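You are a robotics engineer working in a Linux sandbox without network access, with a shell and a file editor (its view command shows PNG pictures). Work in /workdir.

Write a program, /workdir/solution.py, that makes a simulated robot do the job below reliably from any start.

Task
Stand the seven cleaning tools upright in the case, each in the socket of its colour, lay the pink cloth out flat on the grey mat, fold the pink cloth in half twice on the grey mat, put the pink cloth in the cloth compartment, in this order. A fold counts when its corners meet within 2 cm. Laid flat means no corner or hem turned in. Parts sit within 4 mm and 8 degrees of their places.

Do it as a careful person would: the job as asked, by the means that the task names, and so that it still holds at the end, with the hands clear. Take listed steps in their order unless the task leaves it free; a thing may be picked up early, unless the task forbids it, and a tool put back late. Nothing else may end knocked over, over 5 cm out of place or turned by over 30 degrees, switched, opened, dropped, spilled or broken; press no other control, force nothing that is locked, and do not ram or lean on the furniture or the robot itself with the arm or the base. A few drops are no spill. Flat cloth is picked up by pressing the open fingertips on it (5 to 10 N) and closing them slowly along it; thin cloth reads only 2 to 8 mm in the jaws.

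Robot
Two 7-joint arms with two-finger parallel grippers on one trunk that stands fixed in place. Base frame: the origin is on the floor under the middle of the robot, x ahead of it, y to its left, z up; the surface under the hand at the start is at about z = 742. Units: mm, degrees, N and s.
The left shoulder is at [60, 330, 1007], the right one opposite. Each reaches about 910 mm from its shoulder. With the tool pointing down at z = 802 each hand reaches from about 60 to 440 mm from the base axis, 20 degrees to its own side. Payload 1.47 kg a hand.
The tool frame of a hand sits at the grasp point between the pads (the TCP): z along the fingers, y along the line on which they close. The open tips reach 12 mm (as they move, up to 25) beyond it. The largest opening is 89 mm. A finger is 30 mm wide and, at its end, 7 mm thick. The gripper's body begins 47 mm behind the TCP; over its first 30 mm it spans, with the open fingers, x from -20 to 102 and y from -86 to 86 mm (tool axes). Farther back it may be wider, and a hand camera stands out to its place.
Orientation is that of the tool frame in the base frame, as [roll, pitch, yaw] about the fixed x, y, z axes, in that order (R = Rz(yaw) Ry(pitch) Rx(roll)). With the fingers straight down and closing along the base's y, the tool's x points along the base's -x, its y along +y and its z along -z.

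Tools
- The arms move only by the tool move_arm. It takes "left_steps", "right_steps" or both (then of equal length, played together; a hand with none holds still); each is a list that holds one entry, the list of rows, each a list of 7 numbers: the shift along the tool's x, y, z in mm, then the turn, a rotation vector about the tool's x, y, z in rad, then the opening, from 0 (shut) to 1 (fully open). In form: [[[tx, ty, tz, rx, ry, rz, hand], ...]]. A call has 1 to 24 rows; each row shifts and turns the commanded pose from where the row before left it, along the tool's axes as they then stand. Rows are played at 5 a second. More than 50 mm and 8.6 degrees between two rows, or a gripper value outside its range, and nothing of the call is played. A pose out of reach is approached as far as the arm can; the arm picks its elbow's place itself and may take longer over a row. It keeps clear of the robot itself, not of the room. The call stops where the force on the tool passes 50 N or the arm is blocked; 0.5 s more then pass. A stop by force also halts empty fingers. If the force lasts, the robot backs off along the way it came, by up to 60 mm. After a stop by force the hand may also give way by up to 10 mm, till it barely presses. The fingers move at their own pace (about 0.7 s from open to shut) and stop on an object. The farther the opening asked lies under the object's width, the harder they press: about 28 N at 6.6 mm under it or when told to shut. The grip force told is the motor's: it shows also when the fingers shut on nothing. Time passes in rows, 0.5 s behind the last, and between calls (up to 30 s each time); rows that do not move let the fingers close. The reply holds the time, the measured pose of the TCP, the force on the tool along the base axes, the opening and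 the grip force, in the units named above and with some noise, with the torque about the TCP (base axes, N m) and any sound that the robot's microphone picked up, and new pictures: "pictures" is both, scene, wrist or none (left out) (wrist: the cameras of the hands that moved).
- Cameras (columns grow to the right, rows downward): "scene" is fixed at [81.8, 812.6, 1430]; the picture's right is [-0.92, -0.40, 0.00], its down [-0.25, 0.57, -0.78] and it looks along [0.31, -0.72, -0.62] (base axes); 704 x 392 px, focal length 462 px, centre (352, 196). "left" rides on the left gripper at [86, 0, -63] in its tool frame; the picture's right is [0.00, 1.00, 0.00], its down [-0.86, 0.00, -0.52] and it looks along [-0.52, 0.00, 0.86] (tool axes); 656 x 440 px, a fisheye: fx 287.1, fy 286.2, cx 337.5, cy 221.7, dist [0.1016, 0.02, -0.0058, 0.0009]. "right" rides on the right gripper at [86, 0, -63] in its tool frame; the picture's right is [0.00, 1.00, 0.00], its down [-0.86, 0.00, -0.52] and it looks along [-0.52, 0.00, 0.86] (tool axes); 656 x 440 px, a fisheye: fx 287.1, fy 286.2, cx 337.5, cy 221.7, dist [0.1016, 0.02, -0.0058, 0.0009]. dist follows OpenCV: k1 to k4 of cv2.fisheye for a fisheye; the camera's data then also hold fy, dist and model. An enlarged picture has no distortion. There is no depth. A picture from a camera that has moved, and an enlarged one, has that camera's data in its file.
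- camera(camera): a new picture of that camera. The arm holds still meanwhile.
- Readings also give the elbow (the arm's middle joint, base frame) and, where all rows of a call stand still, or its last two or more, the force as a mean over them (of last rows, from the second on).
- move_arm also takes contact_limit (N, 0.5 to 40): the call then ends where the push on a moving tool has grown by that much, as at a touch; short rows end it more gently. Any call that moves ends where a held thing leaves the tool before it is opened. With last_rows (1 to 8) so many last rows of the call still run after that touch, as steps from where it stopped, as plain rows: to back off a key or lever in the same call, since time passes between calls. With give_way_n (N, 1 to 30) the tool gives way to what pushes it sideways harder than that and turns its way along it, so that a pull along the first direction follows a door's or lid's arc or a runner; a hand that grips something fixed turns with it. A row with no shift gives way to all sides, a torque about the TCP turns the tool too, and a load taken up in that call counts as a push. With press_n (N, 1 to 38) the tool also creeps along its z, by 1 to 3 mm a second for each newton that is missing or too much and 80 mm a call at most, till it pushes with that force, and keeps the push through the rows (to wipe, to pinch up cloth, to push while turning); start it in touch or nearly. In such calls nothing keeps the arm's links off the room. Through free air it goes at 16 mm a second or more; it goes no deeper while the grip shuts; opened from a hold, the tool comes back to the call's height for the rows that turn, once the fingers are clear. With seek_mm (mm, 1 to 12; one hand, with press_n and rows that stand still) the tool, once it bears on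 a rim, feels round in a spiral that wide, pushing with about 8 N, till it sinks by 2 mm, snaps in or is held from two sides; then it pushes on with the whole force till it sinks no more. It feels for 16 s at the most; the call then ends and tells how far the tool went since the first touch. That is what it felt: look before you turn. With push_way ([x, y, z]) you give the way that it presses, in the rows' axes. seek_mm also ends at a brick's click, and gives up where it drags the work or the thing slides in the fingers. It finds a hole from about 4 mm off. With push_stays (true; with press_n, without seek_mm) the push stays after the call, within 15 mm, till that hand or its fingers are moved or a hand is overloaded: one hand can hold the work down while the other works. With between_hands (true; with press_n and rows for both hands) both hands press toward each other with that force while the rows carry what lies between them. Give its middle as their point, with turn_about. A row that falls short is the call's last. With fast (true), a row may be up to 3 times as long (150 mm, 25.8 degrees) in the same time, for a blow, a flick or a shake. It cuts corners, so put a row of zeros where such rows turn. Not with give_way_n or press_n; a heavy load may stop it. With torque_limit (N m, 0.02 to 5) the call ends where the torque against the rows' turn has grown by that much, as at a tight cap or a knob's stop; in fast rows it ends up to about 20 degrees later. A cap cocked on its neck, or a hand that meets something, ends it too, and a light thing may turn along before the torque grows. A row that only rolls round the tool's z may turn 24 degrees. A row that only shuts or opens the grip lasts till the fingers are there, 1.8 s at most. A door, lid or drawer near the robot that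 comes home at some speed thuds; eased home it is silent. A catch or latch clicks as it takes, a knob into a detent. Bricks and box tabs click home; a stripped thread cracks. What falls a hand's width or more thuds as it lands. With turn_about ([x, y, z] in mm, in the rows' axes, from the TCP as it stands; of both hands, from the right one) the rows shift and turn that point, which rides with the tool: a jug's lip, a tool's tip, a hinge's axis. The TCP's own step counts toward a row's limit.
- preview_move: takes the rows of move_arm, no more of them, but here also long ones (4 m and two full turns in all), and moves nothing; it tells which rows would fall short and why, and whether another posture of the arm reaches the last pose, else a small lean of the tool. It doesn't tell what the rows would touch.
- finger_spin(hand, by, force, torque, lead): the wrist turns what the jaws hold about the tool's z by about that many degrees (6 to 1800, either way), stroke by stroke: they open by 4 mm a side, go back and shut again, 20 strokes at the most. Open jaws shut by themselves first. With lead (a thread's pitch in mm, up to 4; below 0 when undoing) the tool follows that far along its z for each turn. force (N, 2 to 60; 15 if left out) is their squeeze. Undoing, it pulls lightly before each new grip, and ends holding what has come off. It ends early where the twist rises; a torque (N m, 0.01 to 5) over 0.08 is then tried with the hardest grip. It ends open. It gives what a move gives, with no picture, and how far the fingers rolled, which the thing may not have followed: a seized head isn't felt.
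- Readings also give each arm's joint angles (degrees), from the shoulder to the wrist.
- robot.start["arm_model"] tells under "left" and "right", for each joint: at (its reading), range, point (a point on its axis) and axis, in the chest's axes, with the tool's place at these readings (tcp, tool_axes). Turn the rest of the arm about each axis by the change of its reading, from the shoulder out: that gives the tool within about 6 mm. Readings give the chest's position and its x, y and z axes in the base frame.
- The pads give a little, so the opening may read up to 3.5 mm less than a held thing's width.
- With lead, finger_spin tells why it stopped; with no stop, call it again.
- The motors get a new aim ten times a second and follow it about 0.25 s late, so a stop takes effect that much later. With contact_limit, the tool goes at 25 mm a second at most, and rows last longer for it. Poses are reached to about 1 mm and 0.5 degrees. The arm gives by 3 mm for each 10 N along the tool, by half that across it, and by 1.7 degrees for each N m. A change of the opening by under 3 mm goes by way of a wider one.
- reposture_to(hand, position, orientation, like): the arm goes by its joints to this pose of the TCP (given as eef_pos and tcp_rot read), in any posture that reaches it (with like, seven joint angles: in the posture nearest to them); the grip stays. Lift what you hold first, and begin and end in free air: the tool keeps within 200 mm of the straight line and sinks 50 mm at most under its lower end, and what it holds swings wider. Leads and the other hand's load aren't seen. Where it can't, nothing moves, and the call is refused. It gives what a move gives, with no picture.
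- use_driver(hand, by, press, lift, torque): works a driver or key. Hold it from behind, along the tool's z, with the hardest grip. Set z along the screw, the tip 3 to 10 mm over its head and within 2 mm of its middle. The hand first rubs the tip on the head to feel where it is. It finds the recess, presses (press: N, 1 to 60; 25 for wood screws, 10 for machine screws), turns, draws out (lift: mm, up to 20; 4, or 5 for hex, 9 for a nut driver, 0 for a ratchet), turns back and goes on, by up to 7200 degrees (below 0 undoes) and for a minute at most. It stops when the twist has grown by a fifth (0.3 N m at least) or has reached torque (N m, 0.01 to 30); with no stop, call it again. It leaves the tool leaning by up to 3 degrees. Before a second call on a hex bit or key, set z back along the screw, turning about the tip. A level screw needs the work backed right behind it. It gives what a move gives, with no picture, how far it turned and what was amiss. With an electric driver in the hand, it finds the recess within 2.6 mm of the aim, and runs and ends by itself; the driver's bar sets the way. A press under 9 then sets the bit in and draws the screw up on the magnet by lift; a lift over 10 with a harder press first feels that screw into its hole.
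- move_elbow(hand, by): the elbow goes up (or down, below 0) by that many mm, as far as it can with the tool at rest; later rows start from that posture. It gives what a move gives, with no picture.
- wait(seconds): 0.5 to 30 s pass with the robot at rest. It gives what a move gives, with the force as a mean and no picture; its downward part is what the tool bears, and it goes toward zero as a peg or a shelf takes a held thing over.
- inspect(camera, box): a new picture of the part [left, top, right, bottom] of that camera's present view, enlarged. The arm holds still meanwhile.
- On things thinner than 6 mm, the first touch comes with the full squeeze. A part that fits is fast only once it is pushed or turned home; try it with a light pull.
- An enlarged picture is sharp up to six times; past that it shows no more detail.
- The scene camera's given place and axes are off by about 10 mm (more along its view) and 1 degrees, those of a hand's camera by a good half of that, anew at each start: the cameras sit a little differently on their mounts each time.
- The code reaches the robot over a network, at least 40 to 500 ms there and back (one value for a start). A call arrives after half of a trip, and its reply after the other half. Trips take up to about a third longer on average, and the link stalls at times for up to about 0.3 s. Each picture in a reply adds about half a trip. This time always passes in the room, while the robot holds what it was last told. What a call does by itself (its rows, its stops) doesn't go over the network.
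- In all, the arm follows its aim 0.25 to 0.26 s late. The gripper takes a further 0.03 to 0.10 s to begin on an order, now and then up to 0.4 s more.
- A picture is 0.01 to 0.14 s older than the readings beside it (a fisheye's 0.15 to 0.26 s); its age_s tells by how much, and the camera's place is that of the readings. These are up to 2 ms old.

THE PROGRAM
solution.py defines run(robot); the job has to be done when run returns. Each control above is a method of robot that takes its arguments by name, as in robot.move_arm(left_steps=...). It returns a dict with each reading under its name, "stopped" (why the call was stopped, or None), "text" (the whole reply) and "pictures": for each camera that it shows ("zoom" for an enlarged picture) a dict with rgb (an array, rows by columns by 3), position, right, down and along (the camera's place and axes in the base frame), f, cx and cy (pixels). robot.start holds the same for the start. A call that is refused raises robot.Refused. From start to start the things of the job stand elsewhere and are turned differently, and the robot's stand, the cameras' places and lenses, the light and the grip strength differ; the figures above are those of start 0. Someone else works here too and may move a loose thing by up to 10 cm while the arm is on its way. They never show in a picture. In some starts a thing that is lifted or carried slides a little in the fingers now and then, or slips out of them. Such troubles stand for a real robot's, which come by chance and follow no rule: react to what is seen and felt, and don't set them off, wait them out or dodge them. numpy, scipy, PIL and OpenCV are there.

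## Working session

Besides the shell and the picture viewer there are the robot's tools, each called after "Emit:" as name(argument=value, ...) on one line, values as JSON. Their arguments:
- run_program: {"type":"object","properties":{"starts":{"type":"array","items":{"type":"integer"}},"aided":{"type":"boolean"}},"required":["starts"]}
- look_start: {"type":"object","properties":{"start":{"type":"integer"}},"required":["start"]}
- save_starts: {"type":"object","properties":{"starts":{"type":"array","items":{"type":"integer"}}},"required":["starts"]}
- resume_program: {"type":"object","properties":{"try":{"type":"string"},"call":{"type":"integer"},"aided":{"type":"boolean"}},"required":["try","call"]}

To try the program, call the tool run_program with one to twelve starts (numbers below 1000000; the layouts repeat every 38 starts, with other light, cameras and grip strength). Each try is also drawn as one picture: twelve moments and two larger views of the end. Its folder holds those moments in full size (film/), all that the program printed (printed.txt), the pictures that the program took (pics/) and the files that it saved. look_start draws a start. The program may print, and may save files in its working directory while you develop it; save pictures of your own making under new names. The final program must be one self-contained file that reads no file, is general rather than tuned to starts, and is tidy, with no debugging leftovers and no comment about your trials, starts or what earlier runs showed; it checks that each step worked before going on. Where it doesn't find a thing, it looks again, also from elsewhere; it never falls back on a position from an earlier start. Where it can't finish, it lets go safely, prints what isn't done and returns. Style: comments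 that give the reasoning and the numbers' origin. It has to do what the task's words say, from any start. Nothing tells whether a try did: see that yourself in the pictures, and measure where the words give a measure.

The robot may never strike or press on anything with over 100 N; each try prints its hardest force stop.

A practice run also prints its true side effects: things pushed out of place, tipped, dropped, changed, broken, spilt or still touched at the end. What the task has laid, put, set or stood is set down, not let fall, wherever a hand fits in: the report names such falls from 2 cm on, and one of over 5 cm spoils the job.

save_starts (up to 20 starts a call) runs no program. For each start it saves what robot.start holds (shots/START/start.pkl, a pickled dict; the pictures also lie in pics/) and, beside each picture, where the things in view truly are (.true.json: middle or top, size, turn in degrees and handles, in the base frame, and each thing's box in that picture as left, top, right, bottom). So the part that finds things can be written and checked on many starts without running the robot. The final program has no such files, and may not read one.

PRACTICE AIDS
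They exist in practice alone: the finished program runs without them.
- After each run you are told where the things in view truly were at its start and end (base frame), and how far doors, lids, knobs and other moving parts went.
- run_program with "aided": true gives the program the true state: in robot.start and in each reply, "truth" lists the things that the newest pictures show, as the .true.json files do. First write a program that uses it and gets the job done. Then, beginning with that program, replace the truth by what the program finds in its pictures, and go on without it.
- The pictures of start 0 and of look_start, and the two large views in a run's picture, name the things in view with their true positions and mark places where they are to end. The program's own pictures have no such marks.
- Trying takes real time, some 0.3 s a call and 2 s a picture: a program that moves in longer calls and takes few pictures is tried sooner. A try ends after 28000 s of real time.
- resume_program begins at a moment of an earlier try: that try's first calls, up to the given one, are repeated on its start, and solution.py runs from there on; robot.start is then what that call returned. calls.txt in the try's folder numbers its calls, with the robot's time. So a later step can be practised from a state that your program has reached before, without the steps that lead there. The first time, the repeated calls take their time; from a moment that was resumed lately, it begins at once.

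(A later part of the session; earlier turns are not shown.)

View /workdir/w/a.png

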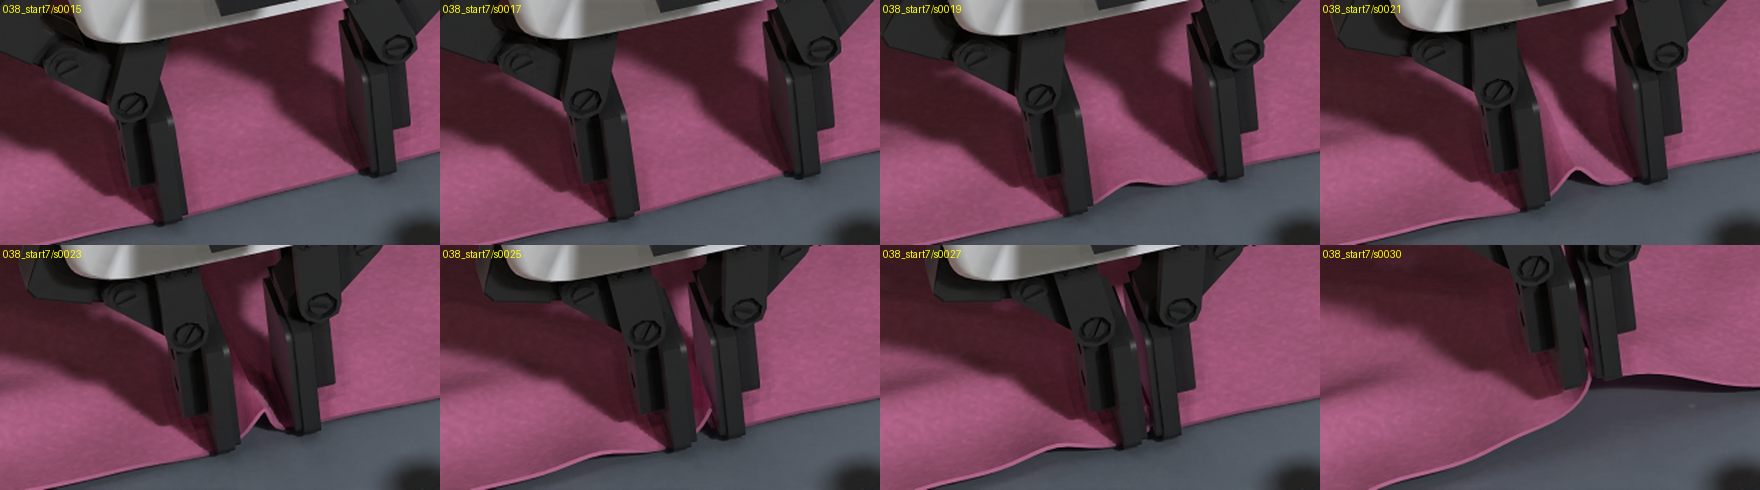

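```bash
cd /workdir; wc -l src/*; cat src/10_base.py src/20_rig.py
```

```text
   243 src/10_base.py
   210 src/20_rig.py
   142 src/30_find.py
   133 src/32_toolsee.py
   223 src/35_site.py
   233 src/40_tools.py
   175 src/50_clothsee.py
   229 src/55_handling.py
   269 src/60_cloth.py
   142 src/65_fold.py
  1999 total
"""Packs the cleaning kit: seven tools into their sockets, then the cloth, spread and folded.

Everything is found with the two hand cameras, which are first calibrated on the case's
coloured rings. Every step is a loop of look, act, look again, so a thing that was moved or
that slipped is simply found anew. Lengths are in mm and angles in degrees, in the base frame.
"""
import itertools
from contextlib import suppress
from dataclasses import dataclass, replace
from functools import cached_property, lru_cache

import cv2
import numpy as np
from scipy.ndimage import gaussian_filter1d, map_coordinates, maximum_filter1d
from scipy.optimize import least_squares
from scipy.spatial import cKDTree
from scipy.spatial.transform import Rotation

# ------------------------------------------------------------------------------------------
# The workplace and the things (sizes as measured; their places are always looked for)
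# ------------------------------------------------------------------------------------------
TABLE_Z = 740.0
MAT_Z = 742.0
MAT_SIZE = np.array([380.0, 360.0])
TABLE_FROM_MAT = np.array([[-210.0, -192.0], [320.0, 650.0]])     # its corners; a wall is behind
CASE_SIZE = np.array([298.0, 188.0])
CASE_TOP = 770.0
CASE_FLOOR = 746.0
COMPARTMENT_AT = np.array([55.0, 0.0])     # in the case's axes, x along its length
COMPARTMENT_SIZE = 180.0
RING_WIDTH = 4.0
SOCKET_PLAY = 1.0                   # a socket's radius exceeds its tool's by this much
CLOTH_SIZE = 275.0                  # as it lies; it stretches to 280
HALF = CLOTH_SIZE / 2
CLOTH_HUE = 335.0
UP = np.array([0.0, 0.0, 1.0])


@dataclass(frozen=True)
class Kind:
    """A cleaning tool: a coloured cylinder with a neutral top, and the socket it belongs in."""
    name: str
    hue: float          # of body and ring, in white light
    socket: tuple       # in the case's axes
    radius: float
    rims: tuple         # (radius, height) of each edge round it, from the top of the body up

    @property
    def body(self):
        return self.rims[0][1]

    @property
    def height(self):
        return self.rims[-1][1]

    @property
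    def shoulder(self):
        """The height up to which it has its full width."""
        return max(height for radius, height in self.rims if radius >= self.radius)


KINDS = (       # in packing order: those held lowest go first, while there is most room
    Kind("green gel pot", 129, (-69, 23), 18, ((18.3, 44), (18.3, 54.5), (16.8, 56))),
    Kind("purple dropper bottle", 268, (-122, -62), 13, ((13, 52), (7, 58.5), (7, 68), (2.5, 79))),
    Kind("yellow keyboard brush", 42, (-69, 69), 10, ((10, 58), (8.2, 66), (8, 86))),
    Kind("blue screen spray", 222, (-122, 62), 16, ((16, 74), (8, 82), (6, 86), (6, 96), (5, 97))),
    Kind("teal lens pen", 181, (-69, -69), 9.5, ((9.8, 64), (9.8, 74.5), (8.3, 76))),
    Kind("orange swab tube", 19, (-69, -26), 12, ((12.3, 72), (12.3, 82.5), (10.8, 84))),
    Kind("red air duster", 2, (-122, 0), 17, ((17, 82), (8, 90), (6, 94), (6, 104), (5, 105))),
)


class Setback(Exception):
    """A step did not go as planned; its caller makes things safe, looks and tries again."""


class FellShort(Setback):
    """An arm could not get to its pose, or was held off by the other one."""


class NoRoom(Setback):
    """No way to do a step has both room and reach; nothing has moved yet."""


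class Astray(Setback):
    """The cloth has to be brought back to the middle of the mat."""


class Slipped(Setback):
    """What a hand held has left it."""


# ------------------------------------------------------------------------------------------
# Geometry
# ------------------------------------------------------------------------------------------
def toward(angle):
    """The level unit vector (or vectors) with that bearing."""
    angle = np.radians(angle)
    return np.stack([np.cos(angle), np.sin(angle)], axis=-1)


def bearing(vector):
    return float(np.degrees(np.arctan2(vector[1], vector[0])))


def wrap(angle, middle=0.0, period=360.0):
    """The equivalent angle nearest to middle."""
    return (angle - middle + period / 2) % period - period / 2 + middle


def length(vectors):
    return np.linalg.norm(vectors, axis=-1)


def unit(vectors):
    return vectors / np.maximum(np.linalg.norm(vectors, axis=-1, keepdims=True), 1e-9)


def at_height(points, z):
    points = np.asarray(points, float)[..., :2]
    return np.concatenate([points, np.full(points.shape[:-1] + (1,), float(z))], axis=-1)


def outside(*excess):
    """The distance from a box or cylinder, given by how much a point exceeds each extent."""
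    excess = np.array(excess)
    return np.linalg.norm(np.maximum(excess, 0), axis=0) + np.minimum(excess.max(axis=0), 0)


@dataclass(frozen=True)
class Frame:
    """Where something lies on the table and how it is turned."""
    middle: np.ndarray
    turn: float

    def to_base(self, local):
        return self.middle + np.asarray(local) @ toward([self.turn, self.turn + 90])

    def to_local(self, points):
        return (np.asarray(points)[..., :2] - self.middle) @ toward([self.turn, self.turn + 90]).T

    def corners(self, size):
        return self.to_base(np.array([[-1, -1], [1, -1], [1, 1], [-1, 1]]) * size / 2)


@dataclass(frozen=True)
class Pose:
    """A hand's pose. From straight down, with its camera on the side that yaw points to, the
    fingers swing out along the level vector lean, by as many degrees as that is long. Unlike
    roll, pitch and yaw these numbers blend smoothly, and yaw tells which way the wrist turns."""
    tcp: np.ndarray
    yaw: float
    lean: np.ndarray = (0.0, 0.0)

    @cached_property
    def axes(self):
        swing = Rotation.from_rotvec([self.lean[1], -self.lean[0], 0], degrees=True)
        return (swing * Rotation.from_euler("xz", [180, self.yaw], degrees=True)).as_matrix()

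    @classmethod
    def putting(cls, local, point, yaw, lean=(0.0, 0.0)):
        """The pose that puts a point given in the tool's axes on a point in the room."""
        return cls(point - cls(point, yaw, lean).axes @ local, yaw, lean)

    def __add__(self, shift):
        return Pose(self.tcp + shift, self.yaw, self.lean)

    def moved_with(self, start, end):
        """The same pose on a thing that has moved from one frame on the table to another."""
        turn = Frame(np.zeros(2), end.turn - start.turn)
        return Pose(at_height(end.to_base(start.to_local(self.tcp)), self.tcp[2]),
                    self.yaw + turn.turn, turn.to_base(self.lean))

    def to_base(self, local):
        return self.tcp + np.asarray(local) @ self.axes.T

    def to_local(self, points):
        return (points - self.tcp) @ self.axes


# ------------------------------------------------------------------------------------------
# Pictures
# ------------------------------------------------------------------------------------------
class View:
    """A picture with its camera, corrected by mount (a shift and a turn in the camera's axes)
    and by white (the colour in which it shows a neutral surface)."""

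    def __init__(self, picture, mount, white=1.0):
        self.picture, self.white = picture, white
        given = np.array([picture["right"], picture["down"], picture["along"]])
        self.position = picture["position"] + mount[:3] @ given
        self.axes = Rotation.from_rotvec(mount[3:] @ given, degrees=True).apply(given)
        self.focal = np.array([picture["f"], picture.get("fy", picture["f"])])
        self.centre = np.array([picture["cx"], picture["cy"]]) - 0.75       # as array indices
        self.size = np.array(picture["rgb"].shape[1::-1])

    @cached_property
    def rgb(self):
        return (np.asarray(self.picture["rgb"]) / self.white).astype(np.float32)

    def _image_radius(self, angle):
        if self.picture.get("model") != "fisheye":
            return np.tan(np.minimum(angle, 1.5))
        return angle * np.polyval([*self.picture["dist"][::-1], 1.0], angle ** 2)

    def project(self, points):
        seen = (np.asarray(points) - self.position) @ self.axes.T
        angle = np.arctan2(length(seen[..., :2]), seen[..., 2])
        return self.centre + self.focal * unit(seen[..., :2]) * self._image_radius(angle)[..., None]

    def on_level(self, pixels, z):
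        """Where the rays of these pixels meet the level z."""
        offset = (pixels - self.centre) / self.focal
        angles = np.linspace(0, 1.5, 1500)
        angle = np.interp(length(offset), self._image_radius(angles), angles)[..., None]
        rays = np.concatenate([unit(offset) * np.sin(angle), np.cos(angle)], axis=-1) @ self.axes
        return self.position + rays * (z - self.position[2]) / rays[..., 2:]

    def shows(self, points):
        pixels = self.project(points)
        return np.all((pixels >= 0) & (pixels <= self.size - 1), axis=-1)

    def sample(self, image, points):
        """A one-channel image's values where these points appear (0 outside the picture)."""
        pixels = self.project(points)
        return map_coordinates(image, [pixels[..., 1], pixels[..., 0]], order=1)

    def resample(self, image, grid):
        """The image as it falls on a grid of points, such as that of level_grid."""
        pixels = self.project(grid).astype(np.float32)
        return cv2.remap(image, pixels[..., 0], pixels[..., 1], cv2.INTER_LINEAR)


def level_grid(middle, half, z, pitch):
    """A square of points round middle; x grows with the column and y with the row."""
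    steps = np.arange(-half, half + pitch / 2, pitch)
    return at_height(np.stack(np.meshgrid(steps, steps), axis=-1) + middle[:2], z)


def peak(image):
    return np.unravel_index(np.argmax(image), image.shape)


# ------------------------------------------------------------------------------------------
# The robot
# ------------------------------------------------------------------------------------------
OPEN = 89.0
STRIDE = 48.0       # mm and degrees per row, just under the limits of move_arm
SWING = 8.3
ROWS_PER_CALL = 24
TIP = np.array([0.0, 0.0, 25.0])    # between the fingertips of a hand opened by up to 40 mm
# From the arm model: the last bend lies 247 mm behind the TCP and 76 mm off the tool's axis,
# and gets at most 649 mm from the shoulder. Near that end the arm is slow, so less is used.
WRIST_BACK, WRIST_ASIDE, ARM_LENGTH = 247.0, 76.0, 636.0
UPPER_ARM, FOREARM, ARM_FOLDED = 297.0, 352.0, 200.0
NEAREST = 250.0         # the hand meets its own arm when it comes much nearer to the shoulder
WRIST_TURN = 160.0      # the last joint turns 175 degrees either way; the elbow's swing uses some
EASY_POSTURE = [-20, -27, 0, 130, 0, 75, 0]     # elbow up, wrist mid-range


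class Hand:
    """One arm with its gripper and camera."""

    def __init__(self, rig, name, side):
        self.rig, self.name, self.side = rig, name, side
        self.shoulder = np.array([60.0, 330.0 * side, 1007.0])
        self.asked_gap = OPEN
        self.mount, self.white = np.zeros(6), np.ones(3)
        view = View(rig.robot.start["pictures"][name], self.mount)
        self.camera_at = self.pose.to_local(view.position)
        self.camera_axes = view.axes @ self.pose.axes

    def reading(self, name):
        return self.rig.reply[f"{self.name}_{name}"]

    @property
    def gap(self):
        return self.reading("finger_gap")

    @property
    def pose(self):
        tcp = np.array(self.reading("eef_pos"), float)
        axes = Rotation.from_euler("xyz", self.reading("tcp_rot"), degrees=True).as_matrix()
        lean = np.degrees(np.arccos(np.clip(-axes[2, 2], -1, 1))) * toward(bearing(axes[:, 2]))
        upright = Rotation.from_rotvec([-lean[1], lean[0], 0], degrees=True)
        # The last joint tells how far the wrist is wound up from the arm's own direction.
        wound = self.heading(tcp) + self.side * self.reading("joint angles")[6]
        return Pose(tcp, wrap(bearing(upright.apply(axes[:, 0])), wound), lean)

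    @property
    def tip(self):
        return self.pose.to_base(TIP)

    @property
    def rest_pose(self):
        """High, near and on its own side: out of the other hand's way and view."""
        return Pose(np.array([360.0, 500.0 * self.side, 1030.0]), 25.0 * self.side)

    def heading(self, point):
        return bearing(point[:2] - self.shoulder[:2])

    def reaches(self, pose, spare=0.0):
        back = pose.to_local(self.shoulder) + WRIST_BACK * UP
        span = np.hypot(back[2], length(back[:2]) - WRIST_ASIDE)
        wound = abs(wrap(pose.yaw - self.heading(pose.tcp)))
        # With the hand in line with the forearm the wrist would have to flip, so keep it bent.
        # The raised elbow makes the forearm up to 62 degrees steeper than the arm as a whole.
        bend = (np.degrees(np.arctan2(length(back[:2]) - WRIST_ASIDE, -back[2]))
                - np.interp(span, [200, 400, 600, 650], [62, 55, 28, 10]))
        clear = length((pose.to_base(-120 * UP) - self.shoulder)[:2]) >= NEAREST
        return ARM_FOLDED <= span <= ARM_LENGTH - spare and wound <= WRIST_TURN and bend >= 12 and clear

    def to(self, pose=None, gap=None, stride=STRIDE, rows=1):
        """One leg of a move. Those of the two hands are played together when joined by |."""
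        return {self: (pose, gap, stride, rows)}

    def tip_pose(self, point, yaw, lean=(0.0, 0.0)):
        """The fingertips at point, with a lean as near to this one as the arm allows."""
        for extra in sorted(range(-45, 91, 3), key=abs):
            pose = Pose.putting(TIP, point, yaw, lean + extra * toward(self.heading(point)))
            if self.reaches(pose):
                return pose
        raise Setback(f"the {self.name} hand can't reach {np.round(point)}")

    def raised(self, pose, by):
        """That pose higher up, leaning out further if the arm needs it."""
        return self.tip_pose(pose.to_base(TIP) + by * UP, pose.yaw, pose.lean)

    def view_pose(self, target, distance, slant=0.0, twist=0.0, above=14.0, aside=0.0):
        """A pose whose camera sees target from that distance, from slant degrees off the
        vertical on the shoulder's side (or as near to that as the arm gets) and aside to the right.
        The target shows above the picture's middle, since the fingers fill the lower part."""
        heading = self.heading(target)
        sight = np.array([0, -np.sin(np.radians(above)), np.cos(np.radians(above))]) @ self.camera_axes
        upright = Pose(target, heading + twist).axes @ sight
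        own_lean = np.degrees(np.arccos(-upright[2])) * unit(upright[:2])
        for further, angle in itertools.product((0, 50, 100, 150, 200),
                                                sorted(range(-36, 57, 4), key=lambda a: abs(a - slant))):
            pose = Pose.putting(self.camera_at + (distance + further) * sight, target, heading + twist,
                                angle * toward(heading) + aside * toward(heading + 90) - own_lean)
            if self.reaches(pose, spare=10):
                return pose
        raise Setback(f"the {self.name} hand can't get a view of {np.round(target)}")

    def look(self):
        return View(self.rig.robot.camera(camera=self.name)["pictures"][self.name], self.mount, self.white)

    def look_closely(self, points):
        """An enlarged picture that takes in these points, as far as they are in view."""
        pose = self.pose
        right, down, along = self.camera_axes @ pose.axes.T
        whole = View(dict(self.rig.robot.start["pictures"][self.name], right=right, down=down,
                          along=along, position=pose.to_base(self.camera_at)), self.mount)
        pixels = whole.project(points).reshape(-1, 2)
        low = np.clip(pixels.min(axis=0) - 4, 0, whole.size - 40)
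        high = np.clip(pixels.max(axis=0) + 4, low + 39, whole.size - 1)
        reply = self.rig.robot.inspect(camera=self.name, box=[int(v) for v in (*low, *high)])
        return View(reply["pictures"]["zoom"], self.mount, self.white)


class Rig:
    """Turns poses into the robot's rows and keeps its latest readings."""

    def __init__(self, robot):
        self.robot = robot
        self.reply = robot.start
        self.left, self.right = self.hands = Hand(self, "left", 1), Hand(self, "right", -1)

    def other(self, hand):
        return self.right if hand is self.left else self.left

    def _rows(self, legs):
        """Rows for each hand that takes part, and the pose that each row ends in."""
        hands = [hand for hand in self.hands if any(hand in leg for leg in legs)]
        states = {hand: [np.r_[hand.pose.tcp, hand.pose.yaw, hand.pose.lean, hand.asked_gap]]
                  for hand in hands}
        for leg in legs:
            ends = {hand: states[hand][-1].copy() for hand in hands}
            count = 1
            for hand, (pose, gap, stride, rows) in leg.items():
                if pose is not None:
                    ends[hand][:6] = *pose.tcp, wrap(pose.yaw, hand.heading(pose.tcp)), *pose.lean
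                if gap is not None:
                    ends[hand][6] = gap
                change = ends[hand] - states[hand][-1]
                count = max(count, rows, length(change[:3]) / stride,
                            (abs(change[3]) + length(change[4:6])) / SWING)
            for hand in hands:
                states[hand] += list(np.linspace(states[hand][-1], ends[hand], int(np.ceil(count)) + 1)[1:])
        rows, poses = {}, {}
        for hand in hands:
            path = [Pose(state[:3], state[3], state[4:6]) for state in states[hand]]
            rows[hand] = [np.r_[a.to_local(b.tcp), Rotation.from_matrix(a.axes.T @ b.axes).as_rotvec(),
                                np.clip(state[6] / OPEN, 0, 1)].round(6).tolist()
                          for a, b, state in zip(path, path[1:], states[hand][1:])]
            poses[hand] = path[1:]
        return rows, poses

    def _raise_elbows(self, legs):
        """Move by move an elbow sags outward. Reaching out from there would wind the shoulder
        up to its stop, so the elbow is raised before a long move."""
        for hand in self.hands:
            goals = [leg[hand][0] for leg in legs if hand in leg and leg[hand][0]]
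            lift, roll = np.radians(hand.reading("joint angles")[1:3])
            sag = np.degrees(np.arcsin(abs(np.sin(lift) * np.sin(roll))))
            wound_up = lift < 0 and np.cos(roll) < 0
            if sag > 20 and not wound_up and any(length(goal.tcp - hand.pose.tcp) > 100 for goal in goals):
                self.reply = self.robot.move_elbow(hand=hand.name, by=200)

    def move(self, *legs, **options):
        """Plays the legs. Returns whether a touch (contact_limit) ended them early; any other
        early end is a Setback."""
        if not options:
            self._raise_elbows(legs)
        rows, poses = self._rows(legs)
        count = len(next(iter(rows.values())))
        # Rows go on from the commanded pose, which a loaded arm misses by up to 1 mm per N.
        leeway = {hand: 15 + length(np.array(hand.reading("force"))) for hand in rows}
        for first in range(0, count, ROWS_PER_CALL):
            last = min(first + ROWS_PER_CALL, count)
            steps = {f"{hand.name}_steps": [rows[hand][first:last]] for hand in rows}
            self.reply = self.robot.move_arm(**steps, **options)
            stopped = self.reply["stopped"]
            if stopped and ("as much as was asked" in stopped or "seek_mm" in options):
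                return True
            if stopped:
                raise (Slipped if "left the tool" in stopped else Setback)(stopped)
            for hand in rows:
                # A row out of reach ends a call without a stop. Pressing moves the hand too.
                if "press_n" not in options and length(hand.pose.tcp - poses[hand][last - 1].tcp) > leeway[hand]:
                    raise FellShort(f"the {hand.name} arm fell short")
                hand.asked_gap = rows[hand][last - 1][6] * OPEN
        return False

    def settle(self):
        """The arm lags by 0.25 s and a picture is as old again, so wait before measuring."""
        self.reply = self.robot.wait(seconds=0.5)

    def rest(self, hand):
        """Takes an empty hand up and aside, and undoes any twist that its arm has gathered."""
        pose = hand.rest_pose
        if hand.pose.tcp[2] < 940:
            with suppress(FellShort):       # the other arm may be overhead
                self.move(hand.to(hand.raised(hand.pose, 950 - hand.pose.tcp[2])))
        twist = np.abs(np.subtract(hand.reading("joint angles"), EASY_POSTURE))[[0, 2, 4, 6]]
        if np.any(twist > [120, 90, 70, 130]):
            angles = Rotation.from_matrix(pose.axes).as_euler("xyz", degrees=True)
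            self.reply = self.robot.reposture_to(hand=hand.name, position=pose.tcp.tolist(),
                                                 orientation=angles.tolist(), like=EASY_POSTURE)
        if length(hand.pose.tcp - pose.tcp) > 20 or hand.asked_gap < OPEN - 1:
            self.move(hand.to(pose, OPEN))
```

```bash
cd /workdir; cat src/55_handling.py
```

```text
# ------------------------------------------------------------------------------------------
# Pinching cloth up, carrying it and laying it down
# ------------------------------------------------------------------------------------------
PINCH_GAP = 54.0
HOVER = 55.0
PRESS = 8.0         # N
THINNEST = 0.7      # the fingers read under 0.3 mm on nothing and over 1 mm on cloth


def together(poses, rise=0.0, **options):
    """One leg of a move for several hands; a hand whose pose is None stays where it is."""
    return {hand: hand.to(pose and pose + rise * UP, **options)[hand] for hand, pose in poses.items()}


def arm_clearance(poses, gap):
    """The room between the two hands and arms (55 mm in radius, elbows up) at these poses."""
    shapes = []
    for hand, pose in poses.items():
        back = pose.to_local(hand.shoulder)
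        wrist = pose.to_base(at_height(WRIST_ASIDE * unit(back[:2]), -WRIST_BACK))
        span, out = length(wrist - hand.shoulder), unit(wrist - hand.shoulder)
        along = (UPPER_ARM ** 2 - FOREARM ** 2 + span ** 2) / (2 * span)
        elbow = hand.shoulder + along * out + np.sqrt(max(UPPER_ARM ** 2 - along ** 2, 0)) * unit(UP - out[2] * out)
        links = np.r_[np.linspace(pose.to_base(-WRIST_BACK * UP), wrist, 4), np.linspace(wrist, elbow, 14)]
        shapes.append([(pose.to_base(hand_points(hand, gap)[::3]), 0), (links, 55)])
    return min(cKDTree(a).query(b)[0].min() - radius_a - radius_b
               for (a, radius_a), (b, radius_b) in itertools.product(*shapes))


def pleat_poses(edge, tilts):
    """(cost, pose) for the ways to pinch a pleat into an edge, closing along it. Tilted inward,
    the fingers stand on their outer corners, just within the edge; otherwise on the inner ones."""
    for (rank, tilt), side in itertools.product(enumerate(tilts), (1, -1)):
        corner, inside = (-15, 6) if tilt > 0 else (15, 26 + tilt / 3)
        yield rank, Pose.putting(np.array([side * corner, 0, finger_reach(PINCH_GAP)]),
                                 at_height(edge.to_base((inside, 0)), MAT_Z),
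                                 edge.turn + 90 - 90 * side, tilt * toward(edge.turn))


@dataclass(frozen=True)
class Hold:
    """The hands' poses on the cloth, with a frame between them whose x points to where the
    cloth is to trail from them, and the share of a path's lean that there is room for."""
    frame: Frame
    poses: dict
    leaning: float = 1.0

    def moved(self, frame):
        """The same hold in another frame, which it gets to by the shorter turn."""
        frame = Frame(frame.middle, wrap(frame.turn, self.frame.turn))
        return Hold(frame, {hand: pose.moved_with(self.frame, frame) for hand, pose in self.poses.items()}, self.leaning)

    def at(self, frame, back=0.0, height=0.0, lean=0.0):
        """The poses when the hold is back short of another frame and that much higher, with
        the fingers leaning toward the trailing cloth as nearly as the arms allow."""
        poses = {}
        for hand, pose in self.moved(frame).poses.items():
            tip = pose.to_base(TIP) + at_height(back * toward(frame.turn), height)
            # One hand alone can turn the other way round instead.
            if len(self.poses) > 1 and abs(pose.yaw - hand.heading(tip)) > WRIST_TURN:
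                raise Setback(f"the {hand.name} wrist can't turn that far")
            poses[hand] = hand.tip_pose(tip, pose.yaw, pose.lean + self.leaning * lean * toward(frame.turn))
        return poses

    @property
    def present(self):
        """Where the frame of a one-handed hold has been taken to by now."""
        (hand, pose), = self.poses.items()
        start, now = (Frame(each.to_base(TIP)[:2], each.yaw) for each in (pose, hand.pose))
        return Frame(now.to_base(start.to_local(self.frame.middle)), self.frame.turn + now.turn - start.turn)

    @property
    def width(self):
        return length(np.subtract(*(pose.to_base(TIP)[:2] for pose in self.poses.values())))

    def widened(self, by):
        """The same hold with each hand that much further from the middle."""
        middle = np.mean([pose.to_base(TIP) for pose in self.poses.values()], axis=0)
        return replace(self, poses={hand: pose + by * unit(at_height(pose.to_base(TIP) - middle, 0))
                                    for hand, pose in self.poses.items()})


class Handler:
    """The motions that all work on the cloth is made of."""

    def __init__(self, site):
        self.site, self.rig = site, site.rig

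    # -------------------------------------------------------------------------- planning
    def crowding(self, poses, gap=0.0):
        """0 where the hands have ample room at these poses, and infinite where they have none."""
        for hand, pose in poses.items():
            if (not hand.reaches(pose) or abs(wrap(pose.yaw - hand.heading(pose.tcp))) > WRIST_TURN - 14
                    or self.site.clearance((pose + 6 * UP).to_base(hand_points(hand, gap))) < 5):
                return np.inf
        room = arm_clearance(poses, gap) if len(poses) > 1 else np.inf
        return max(40 - room, 0) / 10 if room > 15 else np.inf

    def pinches(self, options, gap=PINCH_GAP):
        """(cost, poses) for the combinations of each hand's options that there is room for."""
        usable = [[(cost, hand, Pose(pose.tcp, wrap(pose.yaw, hand.heading(pose.tcp)), pose.lean)) for cost, pose in choices
                   if self.holding(hand) or hand.reaches(pose + 50 * UP) and self.crowding({hand: pose}, gap) == 0][:6]
                  for hand, choices in options.items()]
        for combination in itertools.product(*usable):
            poses = {hand: pose for _, hand, pose in combination}
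            cost = sum(cost + (wrap(pose.yaw - hand.heading(pose.tcp)) / 170) ** 4 for cost, hand, pose in combination)
            cost += self.crowding(poses, gap)
            if len(poses) > 1 and arm_clearance({hand: pose + (0 if self.holding(hand) else HOVER) * UP
                                                 for hand, pose in poses.items()}, gap) < 5:
                continue
            if cost < np.inf:
                yield cost, poses

    def place(self, turn, shape, stations):
        """The cost and the best frame with that turn for laying down a shape: well within the
        mat, and with each hand's stations (given in that frame too) in its easy reach."""
        mat, turned = self.site.mat, Frame(np.zeros(2), turn)
        middles = level_grid(mat.middle, 190, 0, 5).reshape(-1, 1, 3)[..., :2]
        on_mat = mat.to_local(middles + turned.to_base(shape))
        rim = MAT_SIZE / 2 - np.abs(on_mat)
        cost = ((np.maximum(35 - rim, 0) / 25) ** 2 + (np.maximum(15 - rim, 0) / 4) ** 2).sum(axis=(1, 2))
        cost += length(on_mat.mean(axis=1)) / 300
        for hand, points in stations.items():
            distance = length(middles + turned.to_base(points) - hand.shoulder[:2])
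            cost += ((np.maximum(distance - 660, 0) / 50) ** 2 + (np.maximum(310 - distance, 0) / 25) ** 2).sum(axis=1)
        return cost.min(), Frame(middles[np.argmin(cost), 0], turn)

    def choose(self, plans, path, purpose):
        """Hold and goal of the best (cost, hold, goal), counting the room along the path too."""
        least, best = np.inf, None
        plans = [(cost + 4 * (1 - leaning), replace(hold, leaning=leaning), goal)
                 for cost, hold, goal in plans for leaning in (1, 0.6, 0.2)]
        for cost, hold, goal in sorted(plans, key=lambda plan: plan[0]):
            if cost >= least:
                break
            with suppress(Setback):
                cost += max(self.crowding(hold.at(goal, *station)) for station in (path[0], *path[-2:]))
                if cost < least:
                    least, best = cost, (hold, goal)
        if best is None:
            raise NoRoom(f"there is no room to {purpose}")
        return best

    # -------------------------------------------------------------------------- moving
    def holding(self, hand):
        return hand.asked_gap < 1 and hand.gap > THINNEST

    def check_hold(self, hands):
        if not all(self.holding(hand) for hand in hands):
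            raise Slipped("the cloth is not between the fingers")

    def hover(self, hold, outline, gap=PINCH_GAP):
        """Brings the open hands over their places and makes sure that the cloth is still there."""
        hands = [hand for hand in self.rig.hands if hand in hold.poses and not self.holding(hand)]
        for hand in self.rig.hands:
            if hand not in hold.poses and not self.holding(hand):
                self.rig.rest(hand)
        # The hand that is over the mat goes first, and each comes in from its own side.
        for hand in sorted(hands, key=lambda hand: length(hand.tip[:2] - outline.middle)):
            self.site.travel(hand, hold.widened(15).at(hold.frame, height=HOVER + 15)[hand], gap)
        self.rig.settle()
        if not outline.still_in(hands[-1].look()):
            raise Setback("the cloth is no longer where it was")
        return {hand: hold.poses[hand] for hand in hands}

    def press(self, poses, force):
        self.rig.move(together(poses, 30, stride=20), together(poses, 15, stride=15))
        self.rig.move(together(poses, 5, stride=10))
        self.rig.move(together(dict.fromkeys(poses), rows=8), press_n=force)

    def gather(self, hands, force=PRESS, slide=np.zeros(3)):
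        """Closes the pressing fingers slowly, while the hand slides so far, and lifts a little."""
        rig = self.rig
        rig.move(together({hand: hand.pose + slide for hand in hands}, gap=0, rows=10),
                 together(dict.fromkeys(hands), rows=2), press_n=force)
        closed = {hand: hand.pose for hand in hands}
        rig.move(together(closed, 10, stride=5), together(closed, 30, stride=15))
        self.check_hold(hands)

    def pinch(self, poses):
        self.press(poses, PRESS)
        self.gather(poses)

    def hoist(self, hold, goal, back, height, over):
        """Lifts the cloth till it hangs, moving over it by that much so as not to drag it, and
        takes it to where laying it down begins."""
        start, end = hold.frame.to_base((over, 0)), goal.to_base((back, 0))
        frames = [Frame(start + share * (end - start), hold.frame.turn + share * (goal.turn - hold.frame.turn))
                  for share in np.linspace(0, 1, 6 if len(hold.poses) > 1 else 2)]
        self.rig.move(together(hold.at(hold.frame, over / 2, height / 2), stride=25),
                      *(together(hold.at(frame, 0, height), stride=25) for frame in frames))
        self.check_hold(hold.poses)

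    def stretch(self, hold, goal, back, height):
        """Moves the hands apart till the cloth between them is taut, and eases it a little."""
        if not self.rig.move(together(hold.widened(45).at(goal, back, height), stride=4), contact_limit=2):
            raise Slipped("the cloth did not come taut")
        taut = Hold(goal, {hand: hand.pose for hand in hold.poses})
        hold = hold.widened((taut.width - hold.width - 4) / 2)
        self.rig.move(together(hold.at(goal, back, height)))
        return hold

    def lay(self, hold, goal, path):
        """Lets the cloth come to rest, then draws it down along the path."""
        rig = self.rig
        rig.move(together(hold.at(goal, *path[0]), stride=25), together(dict.fromkeys(hold.poses), rows=3))
        rig.move(*(together(hold.at(goal, *station), stride=np.clip(before[1] / 8, 10, 25))
                   for before, station in zip(path, path[1:])))
        self.check_hold(hold.poses)

    def release(self, hands):
        """Opens the fingers a little and rises. Leaning fingers first draw out sideways, or the
        lower one would lift the cloth again."""
        poses, drawn = {hand: hand.pose + 6 * UP for hand in hands}, {}
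        for hand, pose in poses.items():
            across = unit(at_height(pose.axes[:, 1], 0))
            drawn[hand] = hand.raised(pose + -75 * (pose.axes[:, 2] @ across) * across, 4)
        self.rig.move(together(poses, gap=20, rows=3), together(drawn, stride=10))
        self.rig.move(together({hand: hand.raised(pose, 80) for hand, pose in drawn.items()}, stride=25))

    def unpinch(self, hold, goal, draw):
        """Undoes pinches by opening the fingers while they press and draw the cloth on so far."""
        rig, gap = self.rig, PINCH_GAP - 4
        rig.move(together(hold.at(goal, 0, 5), stride=6))
        rig.move(together(dict.fromkeys(hold.poses), rows=5), press_n=5)
        ends = {hand: hand.pose + at_height(-draw * toward(goal.turn), 0) for hand in hold.poses}
        rig.move(together(Hold(goal, ends).widened(2).poses, gap=gap, rows=10), press_n=5)
        ends = {hand: hand.pose for hand in hold.poses}
        rig.move(together(ends, 20, stride=10), together({hand: hand.raised(pose, 95) for hand, pose in ends.items()}))
```

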